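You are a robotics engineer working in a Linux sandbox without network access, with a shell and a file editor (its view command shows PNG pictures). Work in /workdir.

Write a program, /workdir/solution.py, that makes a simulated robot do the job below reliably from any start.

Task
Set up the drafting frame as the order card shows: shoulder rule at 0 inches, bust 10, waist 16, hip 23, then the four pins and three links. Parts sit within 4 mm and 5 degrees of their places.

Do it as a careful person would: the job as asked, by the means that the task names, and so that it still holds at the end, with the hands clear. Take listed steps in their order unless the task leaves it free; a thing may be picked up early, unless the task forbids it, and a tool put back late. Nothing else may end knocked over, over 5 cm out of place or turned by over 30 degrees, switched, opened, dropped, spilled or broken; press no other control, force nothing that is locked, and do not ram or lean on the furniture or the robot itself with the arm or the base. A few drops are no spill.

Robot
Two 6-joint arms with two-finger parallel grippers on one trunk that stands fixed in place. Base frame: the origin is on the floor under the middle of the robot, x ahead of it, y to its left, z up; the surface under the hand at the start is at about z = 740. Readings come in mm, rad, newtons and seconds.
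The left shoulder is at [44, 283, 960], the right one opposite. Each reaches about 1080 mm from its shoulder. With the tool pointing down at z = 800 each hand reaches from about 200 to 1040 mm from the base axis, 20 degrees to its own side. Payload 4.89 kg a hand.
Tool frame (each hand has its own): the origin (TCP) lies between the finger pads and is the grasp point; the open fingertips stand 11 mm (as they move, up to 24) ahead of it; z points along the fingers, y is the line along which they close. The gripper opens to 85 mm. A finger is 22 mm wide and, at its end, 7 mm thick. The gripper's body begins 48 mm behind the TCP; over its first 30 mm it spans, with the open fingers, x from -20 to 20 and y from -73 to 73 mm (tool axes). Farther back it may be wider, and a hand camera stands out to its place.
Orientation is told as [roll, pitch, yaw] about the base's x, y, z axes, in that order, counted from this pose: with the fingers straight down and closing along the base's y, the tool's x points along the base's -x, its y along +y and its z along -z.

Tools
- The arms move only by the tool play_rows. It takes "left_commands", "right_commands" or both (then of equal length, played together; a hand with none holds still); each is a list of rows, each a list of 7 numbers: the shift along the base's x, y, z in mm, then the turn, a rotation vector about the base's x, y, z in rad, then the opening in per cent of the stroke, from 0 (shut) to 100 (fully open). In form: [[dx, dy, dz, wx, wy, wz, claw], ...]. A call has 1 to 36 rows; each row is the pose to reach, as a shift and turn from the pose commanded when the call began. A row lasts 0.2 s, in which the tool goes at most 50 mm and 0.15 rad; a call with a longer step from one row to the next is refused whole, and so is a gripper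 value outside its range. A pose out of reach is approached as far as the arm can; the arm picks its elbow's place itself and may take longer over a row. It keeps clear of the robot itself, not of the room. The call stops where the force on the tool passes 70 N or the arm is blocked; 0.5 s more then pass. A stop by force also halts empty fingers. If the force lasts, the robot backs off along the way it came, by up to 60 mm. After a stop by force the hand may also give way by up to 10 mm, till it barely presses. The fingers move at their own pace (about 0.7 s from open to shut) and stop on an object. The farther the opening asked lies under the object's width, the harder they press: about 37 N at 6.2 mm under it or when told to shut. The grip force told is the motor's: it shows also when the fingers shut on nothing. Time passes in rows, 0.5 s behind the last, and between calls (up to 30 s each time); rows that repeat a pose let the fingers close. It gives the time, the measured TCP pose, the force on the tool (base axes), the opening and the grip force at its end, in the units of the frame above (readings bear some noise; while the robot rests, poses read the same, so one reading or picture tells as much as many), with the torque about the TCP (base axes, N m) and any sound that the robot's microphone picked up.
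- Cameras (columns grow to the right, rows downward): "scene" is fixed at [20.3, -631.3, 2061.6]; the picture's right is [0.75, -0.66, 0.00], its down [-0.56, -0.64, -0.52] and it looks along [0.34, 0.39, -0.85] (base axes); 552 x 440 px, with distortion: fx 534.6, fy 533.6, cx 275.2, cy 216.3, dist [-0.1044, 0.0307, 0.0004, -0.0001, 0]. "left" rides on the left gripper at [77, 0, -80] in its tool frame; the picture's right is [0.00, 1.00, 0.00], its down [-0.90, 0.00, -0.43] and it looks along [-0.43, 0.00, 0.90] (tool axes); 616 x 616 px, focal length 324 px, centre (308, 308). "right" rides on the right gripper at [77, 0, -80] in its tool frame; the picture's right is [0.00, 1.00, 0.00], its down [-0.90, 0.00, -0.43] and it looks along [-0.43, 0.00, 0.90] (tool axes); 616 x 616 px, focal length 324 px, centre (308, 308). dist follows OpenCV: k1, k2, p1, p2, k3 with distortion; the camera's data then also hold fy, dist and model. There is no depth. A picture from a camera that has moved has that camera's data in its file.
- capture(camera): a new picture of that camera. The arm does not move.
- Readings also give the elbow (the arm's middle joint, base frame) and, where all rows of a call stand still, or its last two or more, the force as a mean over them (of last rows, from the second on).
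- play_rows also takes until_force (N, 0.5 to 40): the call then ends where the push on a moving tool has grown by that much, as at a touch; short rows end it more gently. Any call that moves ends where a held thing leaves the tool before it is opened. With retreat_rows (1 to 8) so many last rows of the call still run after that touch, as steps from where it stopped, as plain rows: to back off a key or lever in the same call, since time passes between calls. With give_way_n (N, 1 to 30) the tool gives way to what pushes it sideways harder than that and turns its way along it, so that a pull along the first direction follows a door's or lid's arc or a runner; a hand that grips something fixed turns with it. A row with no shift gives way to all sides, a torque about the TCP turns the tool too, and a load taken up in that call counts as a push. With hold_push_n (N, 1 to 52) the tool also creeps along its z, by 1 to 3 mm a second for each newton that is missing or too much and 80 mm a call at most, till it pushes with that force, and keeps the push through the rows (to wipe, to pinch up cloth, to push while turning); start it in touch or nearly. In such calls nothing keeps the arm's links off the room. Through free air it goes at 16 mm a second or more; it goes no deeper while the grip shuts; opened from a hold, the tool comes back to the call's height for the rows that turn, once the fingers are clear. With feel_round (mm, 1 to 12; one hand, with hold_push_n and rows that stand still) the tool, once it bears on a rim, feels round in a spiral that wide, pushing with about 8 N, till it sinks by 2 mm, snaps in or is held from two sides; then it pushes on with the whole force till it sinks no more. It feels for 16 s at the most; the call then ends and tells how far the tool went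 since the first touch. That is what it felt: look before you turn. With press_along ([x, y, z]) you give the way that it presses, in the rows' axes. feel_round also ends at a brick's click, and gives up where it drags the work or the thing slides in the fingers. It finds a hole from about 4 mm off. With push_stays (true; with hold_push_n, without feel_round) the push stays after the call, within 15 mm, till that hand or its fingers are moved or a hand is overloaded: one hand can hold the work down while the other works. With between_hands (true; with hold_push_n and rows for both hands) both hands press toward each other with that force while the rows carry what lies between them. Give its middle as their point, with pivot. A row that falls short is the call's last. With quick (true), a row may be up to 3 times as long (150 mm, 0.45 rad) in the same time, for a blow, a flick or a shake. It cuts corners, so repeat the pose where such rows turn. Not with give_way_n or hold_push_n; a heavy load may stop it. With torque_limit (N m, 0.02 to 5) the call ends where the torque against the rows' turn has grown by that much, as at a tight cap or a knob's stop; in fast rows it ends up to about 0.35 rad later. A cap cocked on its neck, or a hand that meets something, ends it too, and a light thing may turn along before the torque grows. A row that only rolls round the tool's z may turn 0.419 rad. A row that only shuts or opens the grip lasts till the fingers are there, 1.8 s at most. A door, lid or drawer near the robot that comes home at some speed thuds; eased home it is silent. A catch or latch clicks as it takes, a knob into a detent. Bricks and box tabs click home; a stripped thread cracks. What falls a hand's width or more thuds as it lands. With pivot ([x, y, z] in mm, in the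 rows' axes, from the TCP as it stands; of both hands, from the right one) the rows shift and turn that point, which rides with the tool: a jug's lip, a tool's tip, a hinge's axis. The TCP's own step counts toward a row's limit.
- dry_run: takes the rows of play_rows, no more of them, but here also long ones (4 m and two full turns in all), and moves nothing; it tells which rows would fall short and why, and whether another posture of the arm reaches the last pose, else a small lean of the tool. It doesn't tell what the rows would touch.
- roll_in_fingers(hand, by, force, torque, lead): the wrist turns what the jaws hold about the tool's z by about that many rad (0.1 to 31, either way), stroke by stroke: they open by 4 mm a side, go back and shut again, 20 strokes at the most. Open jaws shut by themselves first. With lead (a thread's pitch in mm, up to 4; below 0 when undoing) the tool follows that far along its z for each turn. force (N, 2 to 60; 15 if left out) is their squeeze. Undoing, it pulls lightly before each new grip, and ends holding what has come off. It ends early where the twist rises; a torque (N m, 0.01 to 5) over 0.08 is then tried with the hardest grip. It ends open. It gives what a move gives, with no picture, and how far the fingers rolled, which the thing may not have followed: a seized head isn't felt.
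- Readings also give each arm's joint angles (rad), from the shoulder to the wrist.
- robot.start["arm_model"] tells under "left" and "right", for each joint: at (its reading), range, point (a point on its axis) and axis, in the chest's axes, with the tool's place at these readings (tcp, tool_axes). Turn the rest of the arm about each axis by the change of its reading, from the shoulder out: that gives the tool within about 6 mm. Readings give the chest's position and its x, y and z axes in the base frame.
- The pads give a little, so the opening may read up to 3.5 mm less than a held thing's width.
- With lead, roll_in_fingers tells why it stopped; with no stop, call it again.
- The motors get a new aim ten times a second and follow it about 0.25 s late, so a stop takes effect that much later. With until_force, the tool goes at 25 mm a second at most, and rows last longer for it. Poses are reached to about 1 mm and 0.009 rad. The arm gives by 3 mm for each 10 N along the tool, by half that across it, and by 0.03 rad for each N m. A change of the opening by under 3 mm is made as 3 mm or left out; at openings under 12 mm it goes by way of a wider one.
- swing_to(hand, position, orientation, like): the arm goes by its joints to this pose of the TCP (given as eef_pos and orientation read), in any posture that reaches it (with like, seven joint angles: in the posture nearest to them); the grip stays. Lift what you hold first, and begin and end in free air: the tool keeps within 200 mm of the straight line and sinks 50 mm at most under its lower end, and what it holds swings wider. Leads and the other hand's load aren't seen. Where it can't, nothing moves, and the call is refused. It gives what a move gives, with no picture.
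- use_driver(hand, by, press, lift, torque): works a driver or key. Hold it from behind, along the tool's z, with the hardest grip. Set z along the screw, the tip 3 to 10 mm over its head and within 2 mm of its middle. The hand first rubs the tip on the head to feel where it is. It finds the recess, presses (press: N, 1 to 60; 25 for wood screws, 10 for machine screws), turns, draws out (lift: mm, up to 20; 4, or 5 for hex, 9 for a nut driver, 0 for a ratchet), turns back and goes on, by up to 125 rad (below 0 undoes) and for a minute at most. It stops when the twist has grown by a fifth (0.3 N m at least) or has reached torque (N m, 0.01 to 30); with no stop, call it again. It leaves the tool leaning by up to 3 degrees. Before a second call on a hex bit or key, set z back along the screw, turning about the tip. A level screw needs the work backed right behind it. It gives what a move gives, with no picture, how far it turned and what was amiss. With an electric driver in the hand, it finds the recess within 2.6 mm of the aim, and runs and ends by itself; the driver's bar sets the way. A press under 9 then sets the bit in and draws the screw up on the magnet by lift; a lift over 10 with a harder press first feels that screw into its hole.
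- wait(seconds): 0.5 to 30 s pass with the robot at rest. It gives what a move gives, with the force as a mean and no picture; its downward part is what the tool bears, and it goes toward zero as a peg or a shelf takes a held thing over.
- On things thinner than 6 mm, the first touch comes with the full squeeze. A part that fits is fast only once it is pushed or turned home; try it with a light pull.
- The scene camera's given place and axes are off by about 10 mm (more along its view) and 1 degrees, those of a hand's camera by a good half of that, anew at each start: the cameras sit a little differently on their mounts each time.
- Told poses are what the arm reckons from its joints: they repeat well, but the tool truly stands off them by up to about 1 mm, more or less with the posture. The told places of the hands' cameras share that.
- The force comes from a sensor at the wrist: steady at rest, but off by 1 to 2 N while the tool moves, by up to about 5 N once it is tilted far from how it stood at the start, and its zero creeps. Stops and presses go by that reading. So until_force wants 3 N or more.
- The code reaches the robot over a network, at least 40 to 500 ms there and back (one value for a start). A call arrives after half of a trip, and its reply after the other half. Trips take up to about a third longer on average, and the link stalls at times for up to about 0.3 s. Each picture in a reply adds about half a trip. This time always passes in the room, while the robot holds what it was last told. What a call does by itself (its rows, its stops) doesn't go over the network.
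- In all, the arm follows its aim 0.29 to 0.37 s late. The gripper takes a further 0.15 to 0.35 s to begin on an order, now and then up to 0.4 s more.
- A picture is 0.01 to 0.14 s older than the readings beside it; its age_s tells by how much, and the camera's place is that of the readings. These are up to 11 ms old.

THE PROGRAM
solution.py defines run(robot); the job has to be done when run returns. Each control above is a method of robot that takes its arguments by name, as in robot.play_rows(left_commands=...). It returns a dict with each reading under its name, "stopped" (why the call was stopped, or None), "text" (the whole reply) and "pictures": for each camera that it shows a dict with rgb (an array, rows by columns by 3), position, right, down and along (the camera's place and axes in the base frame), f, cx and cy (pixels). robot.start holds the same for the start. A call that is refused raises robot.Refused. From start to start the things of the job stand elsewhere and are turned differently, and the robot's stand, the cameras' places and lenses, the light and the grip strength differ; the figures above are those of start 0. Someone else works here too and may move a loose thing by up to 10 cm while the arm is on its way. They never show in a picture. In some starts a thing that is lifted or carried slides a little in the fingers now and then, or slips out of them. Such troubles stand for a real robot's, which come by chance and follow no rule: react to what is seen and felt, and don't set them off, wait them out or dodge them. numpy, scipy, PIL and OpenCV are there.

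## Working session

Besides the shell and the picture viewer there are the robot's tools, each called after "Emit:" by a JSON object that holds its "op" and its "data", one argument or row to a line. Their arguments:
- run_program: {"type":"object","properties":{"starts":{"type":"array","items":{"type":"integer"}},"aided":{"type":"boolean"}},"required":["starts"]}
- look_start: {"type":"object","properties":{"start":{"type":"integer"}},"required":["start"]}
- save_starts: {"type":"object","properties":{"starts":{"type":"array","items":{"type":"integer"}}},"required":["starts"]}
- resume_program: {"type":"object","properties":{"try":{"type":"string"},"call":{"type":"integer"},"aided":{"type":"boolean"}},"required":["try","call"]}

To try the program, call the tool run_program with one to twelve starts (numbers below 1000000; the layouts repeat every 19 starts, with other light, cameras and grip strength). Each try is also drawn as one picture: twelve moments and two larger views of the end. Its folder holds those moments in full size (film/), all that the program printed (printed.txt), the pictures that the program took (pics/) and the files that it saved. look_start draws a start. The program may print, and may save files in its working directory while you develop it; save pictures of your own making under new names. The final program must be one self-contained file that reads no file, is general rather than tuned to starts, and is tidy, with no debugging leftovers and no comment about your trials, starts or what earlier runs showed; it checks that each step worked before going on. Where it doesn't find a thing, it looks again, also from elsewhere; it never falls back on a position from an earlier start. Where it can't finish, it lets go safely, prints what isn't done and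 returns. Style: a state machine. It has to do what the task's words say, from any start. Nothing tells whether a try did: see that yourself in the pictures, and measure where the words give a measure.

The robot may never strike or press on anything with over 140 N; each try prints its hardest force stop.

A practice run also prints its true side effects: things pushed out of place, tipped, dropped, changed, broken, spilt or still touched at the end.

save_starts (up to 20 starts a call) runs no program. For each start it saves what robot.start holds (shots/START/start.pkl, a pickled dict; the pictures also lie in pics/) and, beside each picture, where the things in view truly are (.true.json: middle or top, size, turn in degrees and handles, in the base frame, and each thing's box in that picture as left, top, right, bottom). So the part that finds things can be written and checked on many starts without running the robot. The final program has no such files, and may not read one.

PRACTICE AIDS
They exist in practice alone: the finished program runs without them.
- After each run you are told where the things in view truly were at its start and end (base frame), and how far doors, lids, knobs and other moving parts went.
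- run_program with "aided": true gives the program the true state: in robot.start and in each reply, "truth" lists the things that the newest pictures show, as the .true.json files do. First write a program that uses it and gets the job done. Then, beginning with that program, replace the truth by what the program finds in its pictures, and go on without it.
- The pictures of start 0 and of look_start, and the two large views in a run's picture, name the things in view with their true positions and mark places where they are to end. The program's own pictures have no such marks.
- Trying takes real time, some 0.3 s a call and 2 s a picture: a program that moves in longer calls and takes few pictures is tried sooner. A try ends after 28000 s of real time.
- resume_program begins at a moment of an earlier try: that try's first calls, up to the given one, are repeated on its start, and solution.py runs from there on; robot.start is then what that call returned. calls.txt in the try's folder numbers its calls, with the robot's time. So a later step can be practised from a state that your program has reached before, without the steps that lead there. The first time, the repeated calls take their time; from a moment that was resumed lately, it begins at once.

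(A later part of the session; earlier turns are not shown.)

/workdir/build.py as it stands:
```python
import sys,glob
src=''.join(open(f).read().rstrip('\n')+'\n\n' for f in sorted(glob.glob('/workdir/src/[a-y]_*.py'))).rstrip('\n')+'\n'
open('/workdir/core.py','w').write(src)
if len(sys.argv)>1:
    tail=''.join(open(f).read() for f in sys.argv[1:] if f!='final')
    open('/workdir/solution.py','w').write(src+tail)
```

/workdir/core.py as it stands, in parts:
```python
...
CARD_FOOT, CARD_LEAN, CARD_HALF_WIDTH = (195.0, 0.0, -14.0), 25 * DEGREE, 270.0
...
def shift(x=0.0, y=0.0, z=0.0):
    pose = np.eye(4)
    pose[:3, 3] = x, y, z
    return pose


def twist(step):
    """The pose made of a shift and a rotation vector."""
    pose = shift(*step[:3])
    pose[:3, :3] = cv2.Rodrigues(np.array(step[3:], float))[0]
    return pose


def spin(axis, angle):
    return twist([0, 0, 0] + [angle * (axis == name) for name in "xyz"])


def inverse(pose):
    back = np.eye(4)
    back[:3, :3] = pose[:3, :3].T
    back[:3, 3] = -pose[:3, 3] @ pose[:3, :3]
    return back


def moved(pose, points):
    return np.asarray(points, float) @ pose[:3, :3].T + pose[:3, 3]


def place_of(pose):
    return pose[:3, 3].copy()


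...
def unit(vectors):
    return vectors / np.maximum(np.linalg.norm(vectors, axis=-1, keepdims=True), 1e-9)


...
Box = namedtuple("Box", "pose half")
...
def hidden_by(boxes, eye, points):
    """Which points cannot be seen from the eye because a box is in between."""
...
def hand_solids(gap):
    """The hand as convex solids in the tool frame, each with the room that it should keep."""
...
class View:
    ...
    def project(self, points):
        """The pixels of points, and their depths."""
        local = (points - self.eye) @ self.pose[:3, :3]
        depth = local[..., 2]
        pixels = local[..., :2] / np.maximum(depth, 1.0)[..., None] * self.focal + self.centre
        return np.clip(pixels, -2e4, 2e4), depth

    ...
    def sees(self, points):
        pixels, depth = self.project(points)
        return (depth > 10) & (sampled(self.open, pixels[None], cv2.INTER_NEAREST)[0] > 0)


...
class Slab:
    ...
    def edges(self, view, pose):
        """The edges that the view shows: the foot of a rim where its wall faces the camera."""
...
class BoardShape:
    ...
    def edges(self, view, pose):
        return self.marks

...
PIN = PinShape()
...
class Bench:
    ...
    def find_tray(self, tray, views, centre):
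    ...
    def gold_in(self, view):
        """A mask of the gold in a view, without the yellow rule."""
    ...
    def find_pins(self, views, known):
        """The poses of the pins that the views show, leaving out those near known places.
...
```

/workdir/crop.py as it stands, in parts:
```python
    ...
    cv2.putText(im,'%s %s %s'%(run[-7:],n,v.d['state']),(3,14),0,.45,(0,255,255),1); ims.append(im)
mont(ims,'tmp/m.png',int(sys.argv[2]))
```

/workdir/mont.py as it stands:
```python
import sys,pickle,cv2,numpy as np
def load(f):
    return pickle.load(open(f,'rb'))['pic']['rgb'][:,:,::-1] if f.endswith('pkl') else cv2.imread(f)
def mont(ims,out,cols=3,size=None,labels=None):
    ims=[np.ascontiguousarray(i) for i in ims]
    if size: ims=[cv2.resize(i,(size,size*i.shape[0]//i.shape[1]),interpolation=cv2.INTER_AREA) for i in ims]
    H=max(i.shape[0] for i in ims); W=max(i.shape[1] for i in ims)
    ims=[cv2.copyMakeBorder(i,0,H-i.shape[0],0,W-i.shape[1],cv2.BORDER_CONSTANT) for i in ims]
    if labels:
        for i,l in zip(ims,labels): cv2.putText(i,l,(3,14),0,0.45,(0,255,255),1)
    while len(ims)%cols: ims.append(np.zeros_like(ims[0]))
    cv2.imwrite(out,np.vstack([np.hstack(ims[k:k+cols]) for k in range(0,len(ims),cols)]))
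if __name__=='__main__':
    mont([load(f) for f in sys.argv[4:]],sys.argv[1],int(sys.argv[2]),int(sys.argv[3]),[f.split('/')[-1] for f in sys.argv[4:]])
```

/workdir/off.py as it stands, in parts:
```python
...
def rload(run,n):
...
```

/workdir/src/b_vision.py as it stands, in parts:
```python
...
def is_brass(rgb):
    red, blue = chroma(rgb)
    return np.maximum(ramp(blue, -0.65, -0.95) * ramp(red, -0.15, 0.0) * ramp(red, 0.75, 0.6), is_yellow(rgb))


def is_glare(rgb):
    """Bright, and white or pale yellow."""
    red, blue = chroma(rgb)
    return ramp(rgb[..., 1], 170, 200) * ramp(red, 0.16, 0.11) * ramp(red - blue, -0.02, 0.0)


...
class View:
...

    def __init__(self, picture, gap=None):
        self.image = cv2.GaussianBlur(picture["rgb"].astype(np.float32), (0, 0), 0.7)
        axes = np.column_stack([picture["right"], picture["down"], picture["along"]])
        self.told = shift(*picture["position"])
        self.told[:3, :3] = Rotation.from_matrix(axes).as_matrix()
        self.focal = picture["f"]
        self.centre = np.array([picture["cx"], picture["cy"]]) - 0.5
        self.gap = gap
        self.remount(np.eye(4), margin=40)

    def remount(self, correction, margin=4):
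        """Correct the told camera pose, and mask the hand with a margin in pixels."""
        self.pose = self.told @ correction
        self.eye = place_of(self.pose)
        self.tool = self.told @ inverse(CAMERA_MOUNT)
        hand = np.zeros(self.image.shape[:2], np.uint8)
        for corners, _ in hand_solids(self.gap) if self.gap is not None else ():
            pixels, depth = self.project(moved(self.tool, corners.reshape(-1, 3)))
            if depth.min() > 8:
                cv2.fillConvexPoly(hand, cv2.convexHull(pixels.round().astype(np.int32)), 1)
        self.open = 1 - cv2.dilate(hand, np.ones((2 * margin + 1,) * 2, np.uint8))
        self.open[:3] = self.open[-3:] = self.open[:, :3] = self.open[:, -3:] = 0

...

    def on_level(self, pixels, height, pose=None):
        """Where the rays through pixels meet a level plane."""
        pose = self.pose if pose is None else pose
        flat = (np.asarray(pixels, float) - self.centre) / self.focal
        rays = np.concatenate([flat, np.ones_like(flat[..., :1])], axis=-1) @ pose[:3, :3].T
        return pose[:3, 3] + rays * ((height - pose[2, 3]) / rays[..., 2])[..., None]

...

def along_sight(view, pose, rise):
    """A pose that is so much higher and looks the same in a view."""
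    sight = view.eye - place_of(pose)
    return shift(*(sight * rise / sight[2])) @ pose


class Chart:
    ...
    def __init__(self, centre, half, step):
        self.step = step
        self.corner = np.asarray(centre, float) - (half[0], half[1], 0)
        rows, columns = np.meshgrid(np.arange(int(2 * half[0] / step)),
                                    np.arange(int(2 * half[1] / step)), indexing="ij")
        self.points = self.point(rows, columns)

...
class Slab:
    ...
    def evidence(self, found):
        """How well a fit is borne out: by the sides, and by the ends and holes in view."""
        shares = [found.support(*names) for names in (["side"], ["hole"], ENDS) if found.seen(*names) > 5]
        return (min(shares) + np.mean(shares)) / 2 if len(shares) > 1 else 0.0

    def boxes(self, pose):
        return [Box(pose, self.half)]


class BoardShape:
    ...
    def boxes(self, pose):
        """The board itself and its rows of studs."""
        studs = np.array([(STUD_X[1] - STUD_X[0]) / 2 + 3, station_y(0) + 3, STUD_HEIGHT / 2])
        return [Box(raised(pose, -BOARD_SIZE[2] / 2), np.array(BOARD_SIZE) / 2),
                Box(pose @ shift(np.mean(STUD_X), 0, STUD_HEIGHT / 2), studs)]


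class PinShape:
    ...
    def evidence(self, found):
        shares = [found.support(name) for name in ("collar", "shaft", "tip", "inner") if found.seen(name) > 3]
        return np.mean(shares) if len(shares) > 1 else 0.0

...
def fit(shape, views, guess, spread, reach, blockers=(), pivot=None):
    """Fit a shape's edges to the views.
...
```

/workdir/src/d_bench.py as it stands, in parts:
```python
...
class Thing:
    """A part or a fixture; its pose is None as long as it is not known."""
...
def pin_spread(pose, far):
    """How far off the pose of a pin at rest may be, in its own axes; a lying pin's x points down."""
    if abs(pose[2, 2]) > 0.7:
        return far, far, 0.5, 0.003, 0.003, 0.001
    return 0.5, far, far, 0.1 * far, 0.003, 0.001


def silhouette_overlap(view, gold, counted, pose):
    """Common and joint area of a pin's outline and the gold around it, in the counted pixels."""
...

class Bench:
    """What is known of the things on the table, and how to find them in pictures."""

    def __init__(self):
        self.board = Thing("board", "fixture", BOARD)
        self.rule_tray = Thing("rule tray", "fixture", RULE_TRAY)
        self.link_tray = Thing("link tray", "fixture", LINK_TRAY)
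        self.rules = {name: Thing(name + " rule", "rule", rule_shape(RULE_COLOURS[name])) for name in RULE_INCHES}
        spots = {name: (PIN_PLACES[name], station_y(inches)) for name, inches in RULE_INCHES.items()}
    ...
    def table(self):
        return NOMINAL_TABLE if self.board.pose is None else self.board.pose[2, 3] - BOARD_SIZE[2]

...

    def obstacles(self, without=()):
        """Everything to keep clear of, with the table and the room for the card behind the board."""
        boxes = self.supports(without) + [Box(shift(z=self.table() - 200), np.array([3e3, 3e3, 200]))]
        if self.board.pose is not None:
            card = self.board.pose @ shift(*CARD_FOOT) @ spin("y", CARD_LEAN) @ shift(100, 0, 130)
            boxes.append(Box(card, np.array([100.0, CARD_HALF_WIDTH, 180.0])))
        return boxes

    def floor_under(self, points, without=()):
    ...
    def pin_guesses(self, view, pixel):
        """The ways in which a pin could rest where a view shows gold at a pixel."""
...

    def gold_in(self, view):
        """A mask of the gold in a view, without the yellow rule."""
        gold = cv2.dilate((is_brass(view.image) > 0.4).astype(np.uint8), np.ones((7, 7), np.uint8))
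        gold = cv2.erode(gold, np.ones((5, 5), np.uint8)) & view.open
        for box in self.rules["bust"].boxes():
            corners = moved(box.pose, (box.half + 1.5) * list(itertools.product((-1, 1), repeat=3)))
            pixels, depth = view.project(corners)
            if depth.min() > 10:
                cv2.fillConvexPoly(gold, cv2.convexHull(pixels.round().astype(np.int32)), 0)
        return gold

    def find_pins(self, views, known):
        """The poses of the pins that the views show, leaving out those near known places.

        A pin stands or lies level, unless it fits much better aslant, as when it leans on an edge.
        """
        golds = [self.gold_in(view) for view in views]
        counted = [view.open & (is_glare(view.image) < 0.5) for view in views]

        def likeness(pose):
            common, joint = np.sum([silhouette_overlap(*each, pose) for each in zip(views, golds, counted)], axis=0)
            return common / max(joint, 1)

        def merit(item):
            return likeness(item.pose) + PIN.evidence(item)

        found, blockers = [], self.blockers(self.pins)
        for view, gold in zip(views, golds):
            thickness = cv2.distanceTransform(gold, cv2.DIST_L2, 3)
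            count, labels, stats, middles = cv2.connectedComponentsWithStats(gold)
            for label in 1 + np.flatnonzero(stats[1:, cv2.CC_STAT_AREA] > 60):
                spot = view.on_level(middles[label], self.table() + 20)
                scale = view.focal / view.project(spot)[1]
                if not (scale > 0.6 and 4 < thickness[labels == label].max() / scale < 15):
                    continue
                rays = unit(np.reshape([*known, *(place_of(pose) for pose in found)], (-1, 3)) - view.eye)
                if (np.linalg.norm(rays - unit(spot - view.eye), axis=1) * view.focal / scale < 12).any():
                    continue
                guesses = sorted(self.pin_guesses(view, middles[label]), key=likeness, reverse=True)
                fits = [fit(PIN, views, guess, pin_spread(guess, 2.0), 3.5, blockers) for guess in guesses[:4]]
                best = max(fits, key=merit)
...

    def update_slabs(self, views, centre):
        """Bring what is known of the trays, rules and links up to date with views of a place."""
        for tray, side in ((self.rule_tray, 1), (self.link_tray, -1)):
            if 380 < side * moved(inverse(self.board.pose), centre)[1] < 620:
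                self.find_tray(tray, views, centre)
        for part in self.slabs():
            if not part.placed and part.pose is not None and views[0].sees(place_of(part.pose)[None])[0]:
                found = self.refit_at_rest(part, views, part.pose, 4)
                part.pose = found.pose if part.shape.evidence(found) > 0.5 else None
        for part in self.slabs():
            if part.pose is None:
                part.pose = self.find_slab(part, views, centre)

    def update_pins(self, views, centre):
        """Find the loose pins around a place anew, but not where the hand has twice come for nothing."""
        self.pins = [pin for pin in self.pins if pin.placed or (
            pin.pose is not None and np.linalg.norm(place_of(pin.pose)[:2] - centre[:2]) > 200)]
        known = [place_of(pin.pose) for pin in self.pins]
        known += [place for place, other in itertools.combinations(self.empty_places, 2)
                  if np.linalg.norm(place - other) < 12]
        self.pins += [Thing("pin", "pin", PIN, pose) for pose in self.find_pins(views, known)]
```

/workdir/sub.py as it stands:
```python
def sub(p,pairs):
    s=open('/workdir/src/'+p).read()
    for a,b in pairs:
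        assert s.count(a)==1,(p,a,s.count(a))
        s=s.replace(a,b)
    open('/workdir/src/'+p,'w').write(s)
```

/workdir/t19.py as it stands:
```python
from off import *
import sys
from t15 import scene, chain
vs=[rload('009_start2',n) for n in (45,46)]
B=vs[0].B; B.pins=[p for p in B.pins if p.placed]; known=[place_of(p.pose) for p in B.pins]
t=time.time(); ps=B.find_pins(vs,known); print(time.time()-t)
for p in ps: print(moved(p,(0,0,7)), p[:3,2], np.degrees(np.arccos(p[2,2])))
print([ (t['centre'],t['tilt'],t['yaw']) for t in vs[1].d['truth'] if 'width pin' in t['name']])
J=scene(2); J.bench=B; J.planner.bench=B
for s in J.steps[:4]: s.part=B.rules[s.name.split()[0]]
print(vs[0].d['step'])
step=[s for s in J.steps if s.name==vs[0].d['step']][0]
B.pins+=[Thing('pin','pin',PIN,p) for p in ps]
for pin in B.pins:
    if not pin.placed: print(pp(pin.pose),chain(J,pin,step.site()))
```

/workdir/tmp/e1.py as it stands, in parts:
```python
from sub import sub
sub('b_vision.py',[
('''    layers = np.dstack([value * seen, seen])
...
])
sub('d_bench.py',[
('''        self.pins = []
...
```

```bash
cd /workdir && cp -r src tmp/src_011 && cat > t30.py <<'E'
# pin finding benchmark: t30.py PREFIX... (env V=1 verbose, ONLY=n,n)
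from off import *
import sys,re,os
def tru(v): return [t for t in v.d['truth'] or [] if 'width pin' in t['name']]
tot=dict(want=0,good=0,rough=0,false=0,miss=0,t=0,n=0)
for run in sorted(sum((glob.glob('runs/'+p+'*') for p in sys.argv[1:]),[])):
    txt=open(run+'/printed.txt').read(); out=[]
    for m in list(re.finditer(r'\[view (\d+) \w+\]\n   \[view (\d+) \w+\]\n    update',txt)):
        if os.environ.get('ONLY') and m.group(1) not in os.environ['ONLY'].split(','): continue
        d=pickle.load(open('%s/v%03d.pkl'%(run,int(m.group(1))),'rb'))
        if 'pin' not in (d['step'] or ''): continue
        vs=[rload(run,int(n)) for n in m.groups()]
        B=vs[0].B; B.pins=[p for p in B.pins if p.placed]; known=[place_of(p.pose) for p in B.pins]
        if B.link_tray.pose is None and vs[0].eye[1]<0: B.find_tray(B.link_tray,vs,moved(B.board.pose,(-20,-490,0)))
        t=time.time(); ps=B.find_pins(vs,known); tot['t']+=time.time()-t; tot['n']+=1
        T=[t for t in tru(vs[1]) if all(np.linalg.norm(t['centre']-k-(0,0,7))>5 for k in known)]
        want=[t for t in T if all(v.sees(np.array([t['centre']]))[0] and np.linalg.norm(v.eye-t['centre'])<420 for v in vs)]
        s=[]; hit=[]
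        for p in ps:
            c=moved(p,(0,0,7)); t=min(T,key=lambda t:np.linalg.norm(c-t['centre'])) if T else None
            e=np.linalg.norm(c-t['centre']) if T else 99; dt=abs(np.degrees(np.arccos(np.clip(p[2,2],-1,1)))-t['tilt']) if T else 0
            k='good' if e<3.5 and dt<12 else 'rough' if e<20 else 'false'; tot[k]+=1
            if k!='false': hit.append(t)
            if k!='good' or os.environ.get('V'): s.append('%s e%.0f t%.0f%s'%(k,e,dt,'' if t in want else '*'))
        for t in want:
            tot['want']+=1
            if t not in hit: tot['miss']+=1; s.append('miss%s/%d'%(list(map(int,t['centre'])),t['tilt']))
        if s: out.append('%s:(%s)'%(m.group(1),', '.join(s)))
    if out: print(run[5:],' '.join(out),flush=True)
print(tot)
E
python3 build.py; time python3 t30.py 009 010 011
```

```text
009_start3 47:(false e95 t90)
009_start7 46:(false e53 t90)
011_start21 55:(miss[768, 121, 769]/130) 86:(rough e14 t40*) 88:(miss[768, 121, 769]/130) 92:(miss[768, 121, 769]/130) 94:(miss[768, 121, 769]/130) 98:(rough e14 t40*) 100:(miss[768, 121, 769]/130) 104:(miss[768, 121, 769]/130) 106:(false e188 t45, miss[768, 121, 769]/130) 110:(miss[768, 121, 769]/130) 112:(rough e14 t40*) 114:(miss[768, 121, 769]/130) 118:(miss[768, 121, 769]/130) 120:(miss[768, 121, 769]/130) 124:(rough e14 t45*) 126:(miss[768, 121, 769]/130) 130:(miss[768, 121, 769]/130) 132:(false e184 t87, miss[768, 121, 769]/130) 136:(miss[768, 121, 769]/130) 138:(rough e14 t40*) 140:(miss[768, 121, 769]/130) 144:(miss[768, 121, 769]/130) 146:(miss[768, 121, 769]/130) 150:(rough e14 t40*) 152:(miss[768, 121, 769]/130) 156:(miss[768, 121, 769]/130) 158:(false e192 t4, miss[768, 121, 769]/130) 162:(miss[768, 121, 769]/130) 164:(rough e16 t10*) 166:(miss[768, 121, 769]/130) 170:(miss[768,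 121, 769]/130) 172:(miss[768, 121, 769]/130) 176:(rough e11 t40*) 179:(false e517 t40, miss[768, 121, 769]/130) 183:(rough e14 t40*)
011_start30 50:(rough e9 t0*)
011_start32 57:(rough e11 t0*) 98:(miss[809, -69, 785]/0) 102:(miss[809, -69, 785]/0) 108:(rough e11 t3*) 114:(miss[816, -70, 786]/0) 118:(miss[816, -70, 786]/0) 126:(false e32 t87*) 129:(miss[816, -70, 786]/0) 133:(miss[816, -70, 786]/0) 141:(false e33 t86*) 144:(miss[816, -70, 786]/0) 148:(miss[816, -70, 786]/0) 156:(rough e15 t4*) 176:(miss[816, -70, 786]/0) 180:(miss[816, -70, 786]/0) 188:(false e33 t85*) 191:(miss[816, -70, 786]/0) 195:(miss[816, -70, 786]/0) 203:(rough e15 t4*)
011_start48 53:(false e382 t0)
{'want': 123, 'good': 126, 'rough': 14, 'false': 10, 'miss': 38, 't': 68.5766212940216, 'n': 146}
real	1m15.233s
user	1m14.637s
sys	0m0.638s
```

```bash
cd /workdir && cat > t31.py <<'E'
# t31.py run:n ... : show pins found in the pair n,n+1 (crop around each found pin that is not good, or at point P)
from off import *
import sys,os
ims=[];S=200
for a in sys.argv[1:]:
    run,n=a.split(':'); n=int(n)
    vs=[rload(run,k) for k in (n,n+1)]
    B=vs[0].B; B.pins=[p for p in B.pins if p.placed]; known=[place_of(p.pose) for p in B.pins]
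    if B.link_tray.pose is None and vs[0].eye[1]<0: B.find_tray(B.link_tray,vs,moved(B.board.pose,(-20,-490,0)))
    ps=B.find_pins(vs,known); T=[t for t in vs[1].d['truth'] if 'width pin' in t['name']]
    P=[place_of(p) for p in ps if min(np.linalg.norm(moved(p,(0,0,7))-t['centre']) for t in T)>3.5]
    if os.environ.get('P'): P=[np.array(list(map(float,os.environ['P'].split(','))))]
    for p in P:
        for v in vs:
            c,d=v.project(p); r=40*v.focal/d; k=S/(2*r)
            M=np.array([[k,0,S/2-k*c[0]],[0,k,S/2-k*c[1]]]); im=cv2.warpAffine(np.ascontiguousarray(v.rgb[:,:,::-1]),M,(S,S),flags=cv2.INTER_CUBIC)
            g=B.gold_in(v); g=g if isinstance(g,tuple) else (g,v.open)
            mk=cv2.warpAffine(np.dstack([g[0]*255,g[0]*255,np.maximum(g[0]*255,100*(1-g[1]))]).astype(np.uint8),M,(S,S),flags=cv2.INTER_NEAREST)
            for q in ps:
                for e in PIN.edges(v,q):
                    if len(e.points):
                        for u in v.project(moved(q,e.points))[0]:
                            for i in (im,mk): cv2.circle(i,tuple(int(x) for x in np.clip(M@(*u,1),-1e4,1e4)),1,(0,255,0) if i is im else (255,0,0),-1)
            cv2.putText(im,a[-10:],(3,14),0,.45,(0,255,255),1); ims+=[im,mk]
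mont(ims,'tmp/m.png',8)
E
python3 t31.py 009_start3:47 009_start7:46 011_start30:50 011_start48:53 011_start32:57 011_start21:106 011_start21:179 011_start21:132
```

```text
(no output)
```

View /workdir/tmp/m.png

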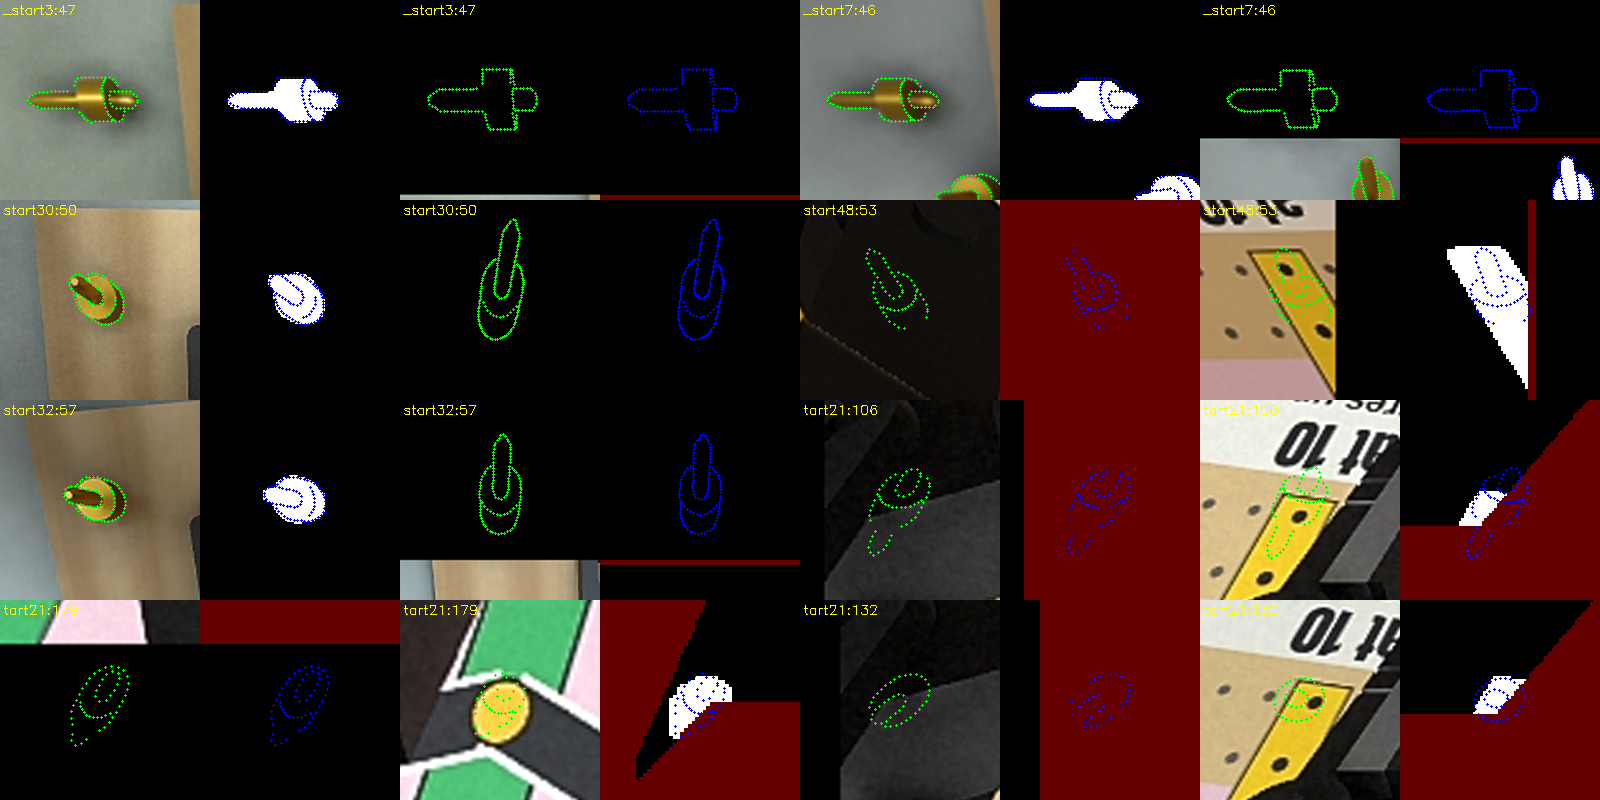

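```bash
cd /workdir && python3 - <<'E'
from sub import sub
s=open('src/d_bench.py').read()
a=s.index('    def gold_in(self, view):'); b=s.index('    def update_slabs(')
new='''    def gold_in(self, view):
        """Masks of the gold in a view that may be a loose pin, and of the pixels that tell either way."""
        brass, glare = is_brass(view.image) > 0.4, is_glare(view.image) > 0.5
        gold = cv2.erode(cv2.dilate(brass.astype(np.uint8), disc(7)), disc(5))
        counted = view.open & ~glare
        for box in self.rules["bust"].boxes():
            corners = np.array(list(itertools.product((-1, 1), repeat=3)))
            whole = view.outline(moved(box.pose, (box.half + 1.5) * corners))
            top = view.outline(moved(box.pose, (box.half - (1, 1, 0)) * corners[1::2])) & view.open
            gold = (gold & ~whole) | unlike_its_top(view, box, top, brass | glare)
            gold |= whole & ~top & cv2.morphologyEx(gold, cv2.MORPH_CLOSE, disc(15))
            counted &= top | ~whole
        for pin in self.pins:
            for solid in PIN.solids:
                taken = cv2.dilate(view.outline(moved(pin.pose, solid)), disc(5))
                gold, counted = gold & ~taken, counted & ~taken
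        return gold & view.open, counted

    def find_pins(self, views):
        """The poses of the pins that the views show, besides the known ones.

        A pin stands or lies level, unless it fits much better aslant, as when it leans on an edge.
        """
        golds, counted = zip(*map(self.gold_in, views))

        def likeness(pose):
            common, joint = np.sum([silhouette_overlap(*each, pose) for each in zip(views, golds, counted)], axis=0)
            return common / max(joint, 1)

        def merit(item):
            return likeness(item.pose) + PIN.evidence(item)

        found, blockers = [], self.blockers(self.pins)
        shunned = [place for place, other in itertools.combinations(self.empty_places, 2)
                   if np.linalg.norm(place - other) < 12]
        for view, gold in zip(views, golds):
            thickness = cv2.distanceTransform(gold, cv2.DIST_L2, 3)
            count, labels, stats, middles = cv2.connectedComponentsWithStats(gold)
            for label in 1 + np.flatnonzero(stats[1:, cv2.CC_STAT_AREA] > 60):
                spot = view.on_level(middles[label], self.table() + 20)
                scale = view.focal / view.project(spot)[1]
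                rays = unit(np.reshape([*shunned, *map(place_of, found)], (-1, 3)) - view.eye)
                if (scale < 0.6 or not 4 < thickness[labels == label].max() / scale < 15
                        or hidden_by([self.card()], view.eye, spot[None])[0]
                        or (np.linalg.norm(rays - unit(spot - view.eye), axis=1) * view.focal / scale < 12).any()):
                    continue
                guesses = sorted(self.pin_guesses(view, middles[label]), key=likeness, reverse=True)
                best = max((fit(PIN, views, guess, pin_spread(guess, 2.0), 3.5, blockers) for guess in guesses[:4]),
                           key=merit)
                if merit(best) < 1.5 and sum(other.sees(spot[None])[0] for other in views) > 1:
                    aslant = max((fit(PIN, views, pose, (2, 2, 2, 0.15, 0.15, 0.001), 3.5, blockers)
                                  for pose in climb(guesses[:40:4], likeness)), key=merit)
                    best = aslant if merit(aslant) > merit(best) + 0.12 else best
                if likeness(best.pose) > 0.5 and PIN.evidence(best) > PIN.enough:
                    found.append(best.pose)
        return found

'''
s=s[:a]+new+s[b:]
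open('src/d_bench.py','w').write(s)
sub('d_bench.py',[('''        known = [place_of(pin.pose) for pin in self.pins]
        known += [place for place, other in itertools.combinations(self.empty_places, 2)
                  if np.linalg.norm(place - other) < 12]
        self.pins += [Thing("pin", "pin", PIN, pose) for pose in self.find_pins(views, known)]''','''        self.pins += [Thing("pin", "pin", PIN, pose) for pose in self.find_pins(views)]'''),
('''        if self.board.pose is not None:
            card = self.board.pose @ shift(*CARD_FOOT) @ spin("y", CARD_LEAN) @ shift(100, 0, 130)
            boxes.append(Box(card, np.array([100.0, CARD_HALF_WIDTH, 180.0])))
        return boxes
''','''        return boxes if self.board.pose is None else boxes + [self.card()]
'''),
('''    def obstacles(self, without=()):
        """Everything to keep clear of, with the table and the room for the card behind the board."""''','''    def card(self):
        """The room behind the board in which the order card stands."""
        return Box(self.board.pose @ shift(*CARD_FOOT) @ spin("y", CARD_LEAN) @ shift(100, 0, 130),
                   np.array([100.0, CARD_HALF_WIDTH, 180.0]))

    def obstacles(self, without=()):
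        """Everything to keep clear of, with the table and the card."""'''),
('''class Bench:''','''def unlike_its_top(view, box, top, allowed):
    """The broad patches among allowed pixels that differ in colour from the top of a rule around them."""
    rows, columns = np.nonzero(top)
    colours, patches = view.image[rows, columns], np.zeros_like(top)
    spots = view.on_level(np.column_stack([columns, rows]), box.pose[2, 3] + box.half[2])
    stretch = np.round(moved(inverse(box.pose), spots)[:, 0] / 15)
    for number in np.unique(stretch):
        own, usual = stretch == number, np.median(colours[np.abs(stretch - number) < 3], axis=0)
        patches[rows[own], columns[own]] = np.linalg.norm(colours[own] - usual, axis=1) > 0.15 * np.linalg.norm(usual)
    return cv2.morphologyEx(patches & allowed, cv2.MORPH_OPEN, disc(5))


def climb(poses, worth):
    """Search around some poses of a pin, ever more closely, for the few that are worth the most."""
    chance = np.random.default_rng(0)
    rated = [(worth(pose), pose) for pose in poses]
    for spread, kept in ((1.0, 10), (0.8, 8), (0.6, 6), (0.45, 5), (0.3, 4), (0.2, 4)):
        steps = spread * chance.normal(0, (5, 5, 5, 0.6, 0.6, 0), (len(rated), 30, 6))
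        tried = [pose @ twist(step) for (_, pose), own in zip(rated, steps) for step in own]
        rated = sorted(rated + [(worth(pose), pose) for pose in tried], key=lambda item: -item[0])[:kept]
    return [pose for _, pose in rated]


class Bench:''')])
sub('b_vision.py',[('''        for corners, _ in hand_solids(self.gap) if self.gap is not None else ():
            pixels, depth = self.project(moved(self.tool, corners.reshape(-1, 3)))
            if depth.min() > 8:
                cv2.fillConvexPoly(hand, cv2.convexHull(pixels.round().astype(np.int32)), 1)
''','''        for corners, _ in hand_solids(self.gap):
            hand |= self.outline(moved(self.tool, corners.reshape(-1, 3)))
'''),('def __init__(self, picture, gap=None):','def __init__(self, picture, gap):'),
('''    def on_level(self''','''    def outline(self, corners):
        """A mask of the pixels that a convex solid covers."""
        mask = np.zeros(self.image.shape[:2], np.uint8)
        pixels, depth = self.project(corners)
        if depth.min() > 8:
            cv2.fillConvexPoly(mask, cv2.convexHull(pixels.round().astype(np.int32)), 1)
        return mask

    def on_level(self'''),
('''def along_sight(''','''def disc(size):
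    return cv2.getStructuringElement(cv2.MORPH_ELLIPSE, (size, size))


def along_sight(''')])
E
sed -i 's/B.find_pins(vs,known)/B.find_pins(vs)/' t30.py t31.py t13.py t19.py; python3 build.py; P=768,121,769 python3 t31.py 011_start21:55 011_start21:86 011_start21:88 011_start21:92; cp tmp/m.png tmp/m1.png;  P=812,-69,780 python3 t31.py 011_start32:98 011_start32:102 011_start32:114 011_start32:126; python3 -c "
import cv2,numpy as np
a=cv2.imread('tmp/m1.png');b=cv2.imread('tmp/m.png');cv2.imwrite('tmp/m.png',np.vstack([a,b]))"
```

```text
(no output)
```

View /workdir/tmp/m.png

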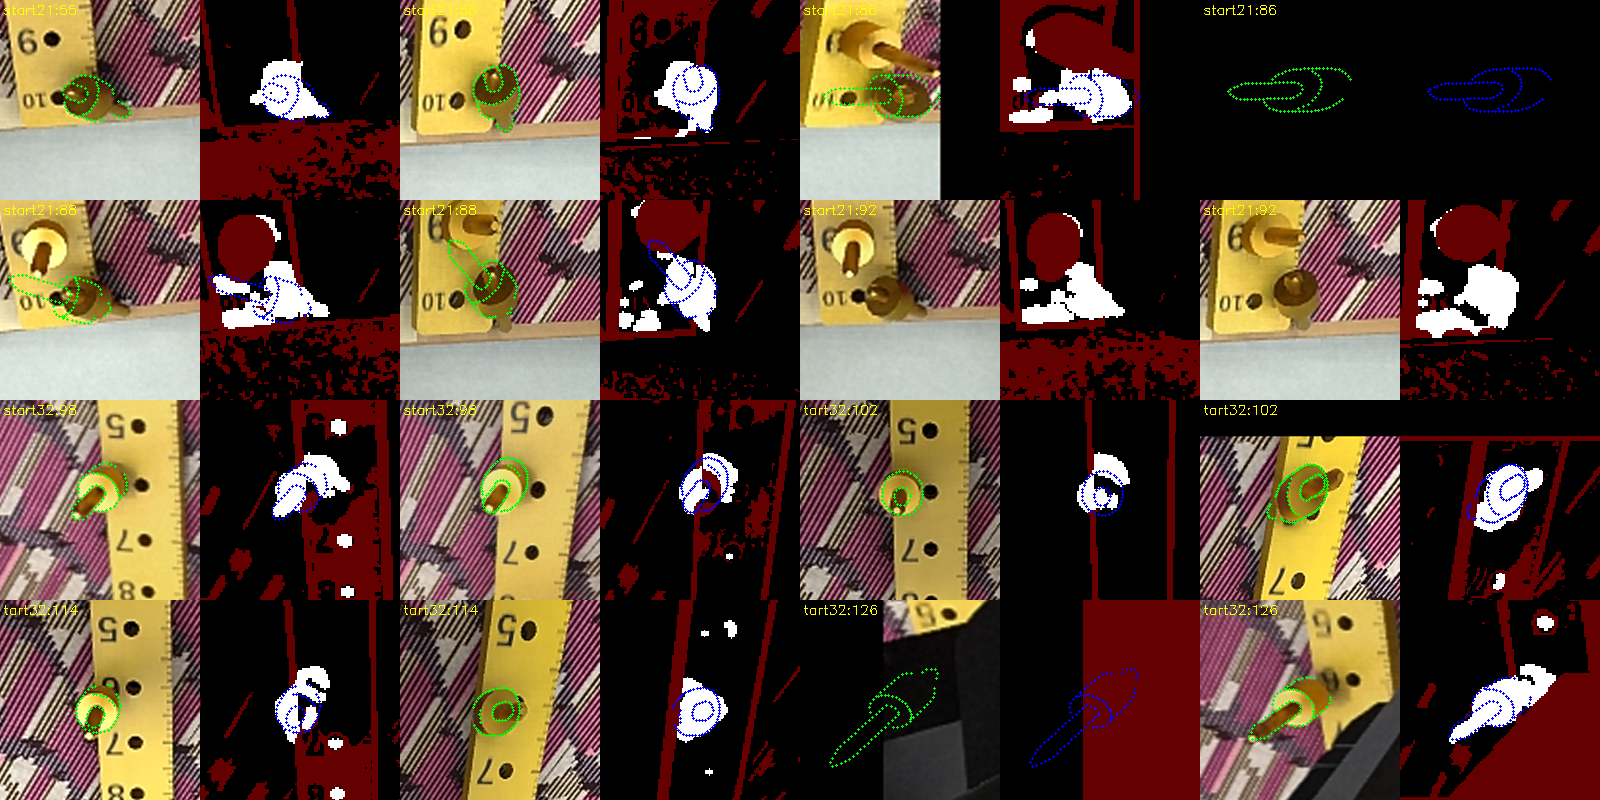

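```bash
cd /workdir && python3 - <<'E'
from sub import sub
s=open('src/d_bench.py').read()
a=s.index('def unlike_its_top('); b=s.index('def climb(')
s=s[:a]+'''def unlikeness(view, box, top):
    """How much each pixel on the top of a rule differs in colour from what is usual around it."""
    rows, columns = np.nonzero(top)
    colours, unlike = view.image[rows, columns], np.zeros(top.shape)
    spots = view.on_level(np.column_stack([columns, rows]), box.pose[2, 3] + box.half[2])
    stretch = np.round(moved(inverse(box.pose), spots)[:, 0] / 15)
    for number in np.unique(stretch):
        own, usual = stretch == number, np.median(colours[np.abs(stretch - number) < 5], axis=0)
        unlike[rows[own], columns[own]] = np.linalg.norm(colours[own] - usual, axis=1) / np.linalg.norm(usual)
    return unlike


'''+s[b:]
a=s.index('    def gold_in(self, view):'); b=s.index('    def find_pins(')
s=s[:a]+'''    def gold_in(self, view):
        """Masks of the gold in a view that may be a loose pin, and of the pixels that tell either way.

        On the yellow rule only broad patches count that are clearly darker or brighter than the rule.
        """
        brass, glare = is_brass(view.image) > 0.4, is_glare(view.image) > 0.5
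        free = view.open.copy()
        for pin, solid in itertools.product(self.pins, PIN.solids):
            free &= ~cv2.dilate(view.outline(moved(pin.pose, solid)), disc(7))
        gold, counted = cv2.erode(cv2.dilate(brass.astype(np.uint8), disc(7)), disc(5)), free & ~glare
        for box in self.rules["bust"].boxes():
            corners = np.array(list(itertools.product((-1, 1), repeat=3)))
            whole = view.outline(moved(box.pose, (box.half + 1.5) * corners))
            top = view.outline(moved(box.pose, (box.half - (1, 1, 0)) * corners[1::2])) & free
            unlike = unlikeness(view, box, top)
            gold = (gold & ~whole) | cv2.morphologyEx(top & (unlike > 0.27) & (brass | glare), cv2.MORPH_OPEN, disc(5))
            gold |= whole & cv2.morphologyEx(gold, cv2.MORPH_CLOSE, disc(15))
            counted = (counted & ~whole) | (top & (unlike < 0.13))
        return gold & free, counted

'''+s[b:]
open('src/d_bench.py','w').write(s)
E
python3 build.py; P=768,121,769 python3 t31.py 011_start21:55 011_start21:94 011_start21:88 011_start21:92; cp tmp/m.png tmp/m1.png;  P=812,-69,780 python3 t31.py 011_start32:98 011_start32:102 011_start32:114 011_start32:118; python3 -c "
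import cv2,numpy as np
a=cv2.imread('tmp/m1.png');b=cv2.imread('tmp/m.png');cv2.imwrite('tmp/m.png',np.vstack([a,b]))"
```

```text
(no output)
```

View /workdir/tmp/m.png

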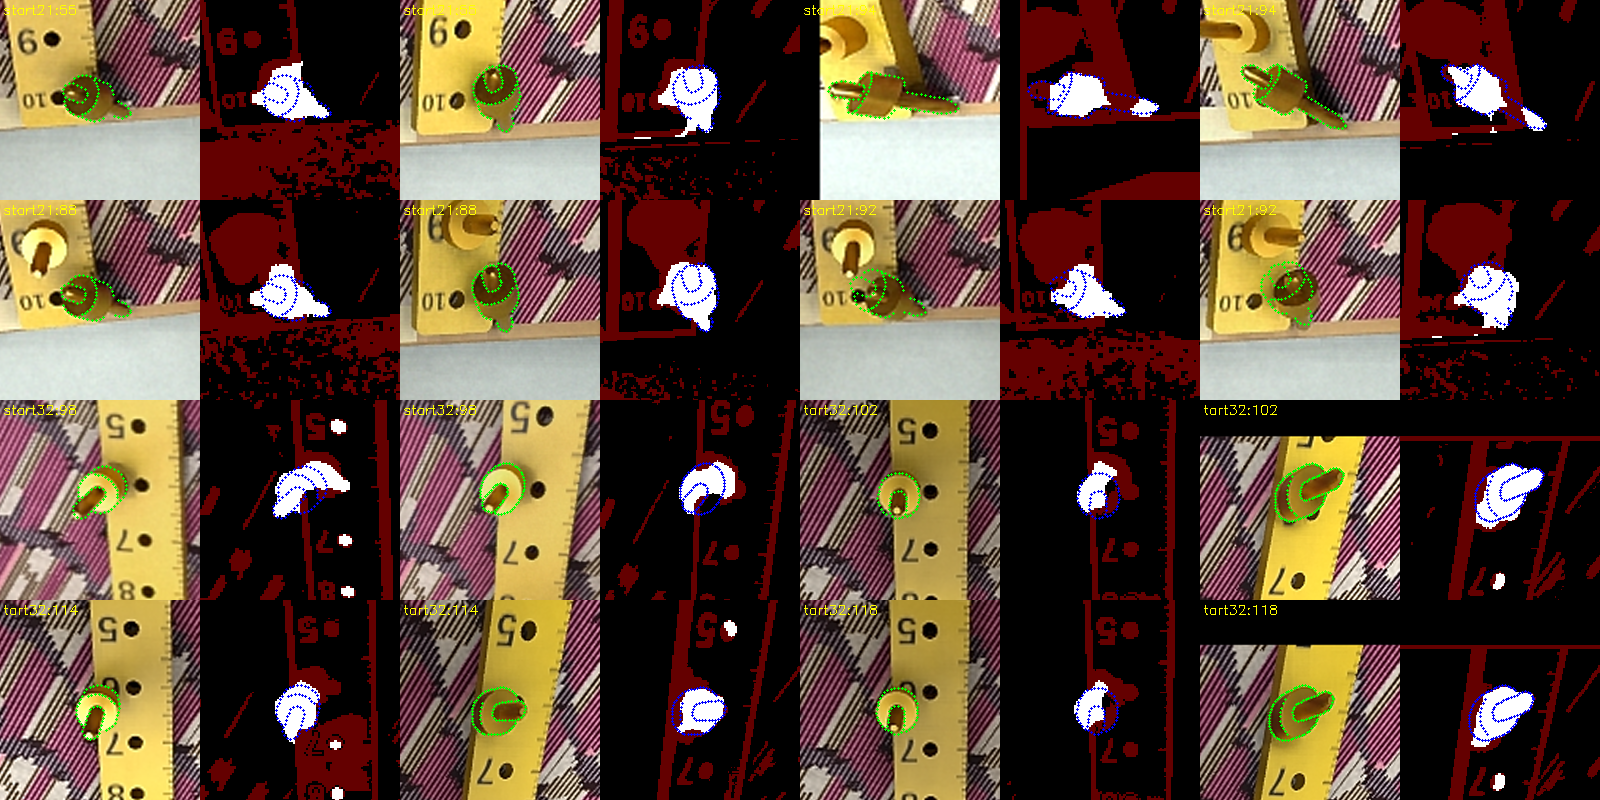

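```bash
cd /workdir && time python3 t30.py 009 010 011
```

```text
009_start2 45:(false e315 t40)
009_start3 47:(false e95 t90)
009_start7 46:(false e53 t90)
011_start21 86:(rough e7 t40*) 92:(rough e4 t8) 98:(rough e7 t40*) 100:(rough e11 t20) 104:(rough e14 t40) 110:(rough e13 t40) 112:(rough e7 t40*) 124:(rough e7 t40*) 138:(rough e7 t40*) 140:(rough e12 t40) 150:(rough e7 t40*) 164:(rough e8 t40*) 170:(rough e12 t40) 176:(rough e7 t40*) 183:(rough e7 t40*)
011_start30 50:(rough e9 t0*)
011_start32 104:(rough e4 t0*) 108:(rough e11 t0*) 150:(rough e9 t105*) 154:(rough e5 t0*) 156:(rough e12 t0*) 186:(rough e17 t90*) 197:(rough e15 t112*) 201:(rough e17 t90*)
{'want': 123, 'good': 168, 'rough': 24, 'false': 3, 'miss': 0, 't': 48.32368230819702, 'n': 146}
real	0m54.372s
user	0m54.291s
sys	0m0.356s
```

```bash
cd /workdir && python3 t31.py 009_start2:45 011_start21:100 011_start21:104 011_start21:110 011_start21:140 011_start21:170 011_start32:150 011_start32:108; cat > t32.py <<'E'
from off import *
import sys,core
run,n=sys.argv[1].split(':'); n=int(n)
vs=[rload(run,k) for k in (n,n+1)]
B=vs[0].B; B.pins=[p for p in B.pins if p.placed]
golds, counted = zip(*map(B.gold_in, vs))
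def likeness(pose):
    c,j=np.sum([silhouette_overlap(*each, pose) for each in zip(vs, golds, counted)], axis=0); return c/max(j,1)
_f=core.fit
def f(sh,v,g,*a,**k):
    F=_f(sh,v,g,*a,**k); print('%.2f'%likeness(g),moved(g,(0,0,7)),g[:3,2],'-> %.2f %.2f'%(likeness(F.pose),PIN.evidence(F)),moved(F.pose,(0,0,7)),F.pose[:3,2]); return F
core.fit=f
B.find_pins(vs)
E
python3 t32.py 011_start21:104; python3 t32.py 011_start21:88
```

```text
0.72 [759.44 113.39 772.8 ] [-0.92 -0.38  0.  ] -> 0.69 0.51 [758.56 114.25 773.42] [-0.92 -0.39  0.  ]
0.72 [759.86 112.61 772.8 ] [-0.83 -0.56  0.  ] -> 0.70 0.47 [759.51 113.33 773.01] [-0.85 -0.53  0.  ]
0.71 [759.19 114.23 772.8 ] [-0.98 -0.2   0.  ] -> 0.68 0.45 [759.4  115.54 772.83] [-0.99 -0.16  0.  ]
0.69 [760.42 111.93 772.8 ] [-0.71 -0.71  0.  ] -> 0.73 0.49 [759.68 110.78 772.65] [-0.71 -0.7  -0.  ]
0.78 [758.87 109.68 773.1 ] [-0.74 -0.66  0.1 ] -> 0.76 0.52 [759.45 109.92 772.6 ] [-0.76 -0.64  0.07]
0.78 [758.32 110.52 776.12] [-0.77 -0.56  0.31] -> 0.73 0.43 [759.07 112.15 775.39] [-0.76 -0.59  0.27]
0.78 [758.56 110.8  773.35] [-0.78 -0.61  0.14] -> 0.76 0.54 [759.52 110.5  772.27] [-0.75 -0.66  0.07]
0.78 [759.02 109.43 772.82] [-0.71 -0.69  0.17] -> 0.77 0.55 [759.18 109.89 772.5 ] [-0.74 -0.66  0.12]
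0.69 [759.69 114.38 772.8 ] [-0.92 -0.38  0.  ] -> 0.68 0.41 [758.44 114.62 773.38] [-0.92 -0.39  0.  ]
0.69 [760.11 113.61 772.8 ] [-0.83 -0.56  0.  ] -> 0.73 0.51 [759.58 113.   772.9 ] [-0.85 -0.52 -0.  ]
0.68 [767.03 119.29 772.8 ] [0.71 0.71 0.  ] -> 0.68 0.44 [766.49 118.62 773.27] [ 0.71  0.7  -0.  ]
0.68 [767.59 118.61 772.8 ] [0.83 0.56 0.  ] -> 0.68 0.38 [768.23 118.91 772.52] [0.84 0.54 0.  ]
0.83 [767.77 118.37 769.22] [ 0.63  0.6  -0.5 ] -> 0.77 0.74 [768.61 120.15 768.98] [ 0.57  0.54 -0.62]
0.83 [767.79 119.08 767.94] [ 0.64  0.57 -0.51] -> 0.75 0.85 [768.72 120.43 769.23] [ 0.57  0.52 -0.64]
0.82 [766.55 118.53 768.9 ] [ 0.61  0.59 -0.53] -> 0.79 0.58 [766.79 118.57 770.86] [ 0.67  0.52 -0.53]
0.82 [766.85 117.52 768.35] [ 0.59  0.61 -0.53] -> 0.83 0.58 [767.89 118.11 768.52] [ 0.59  0.62 -0.52]
```

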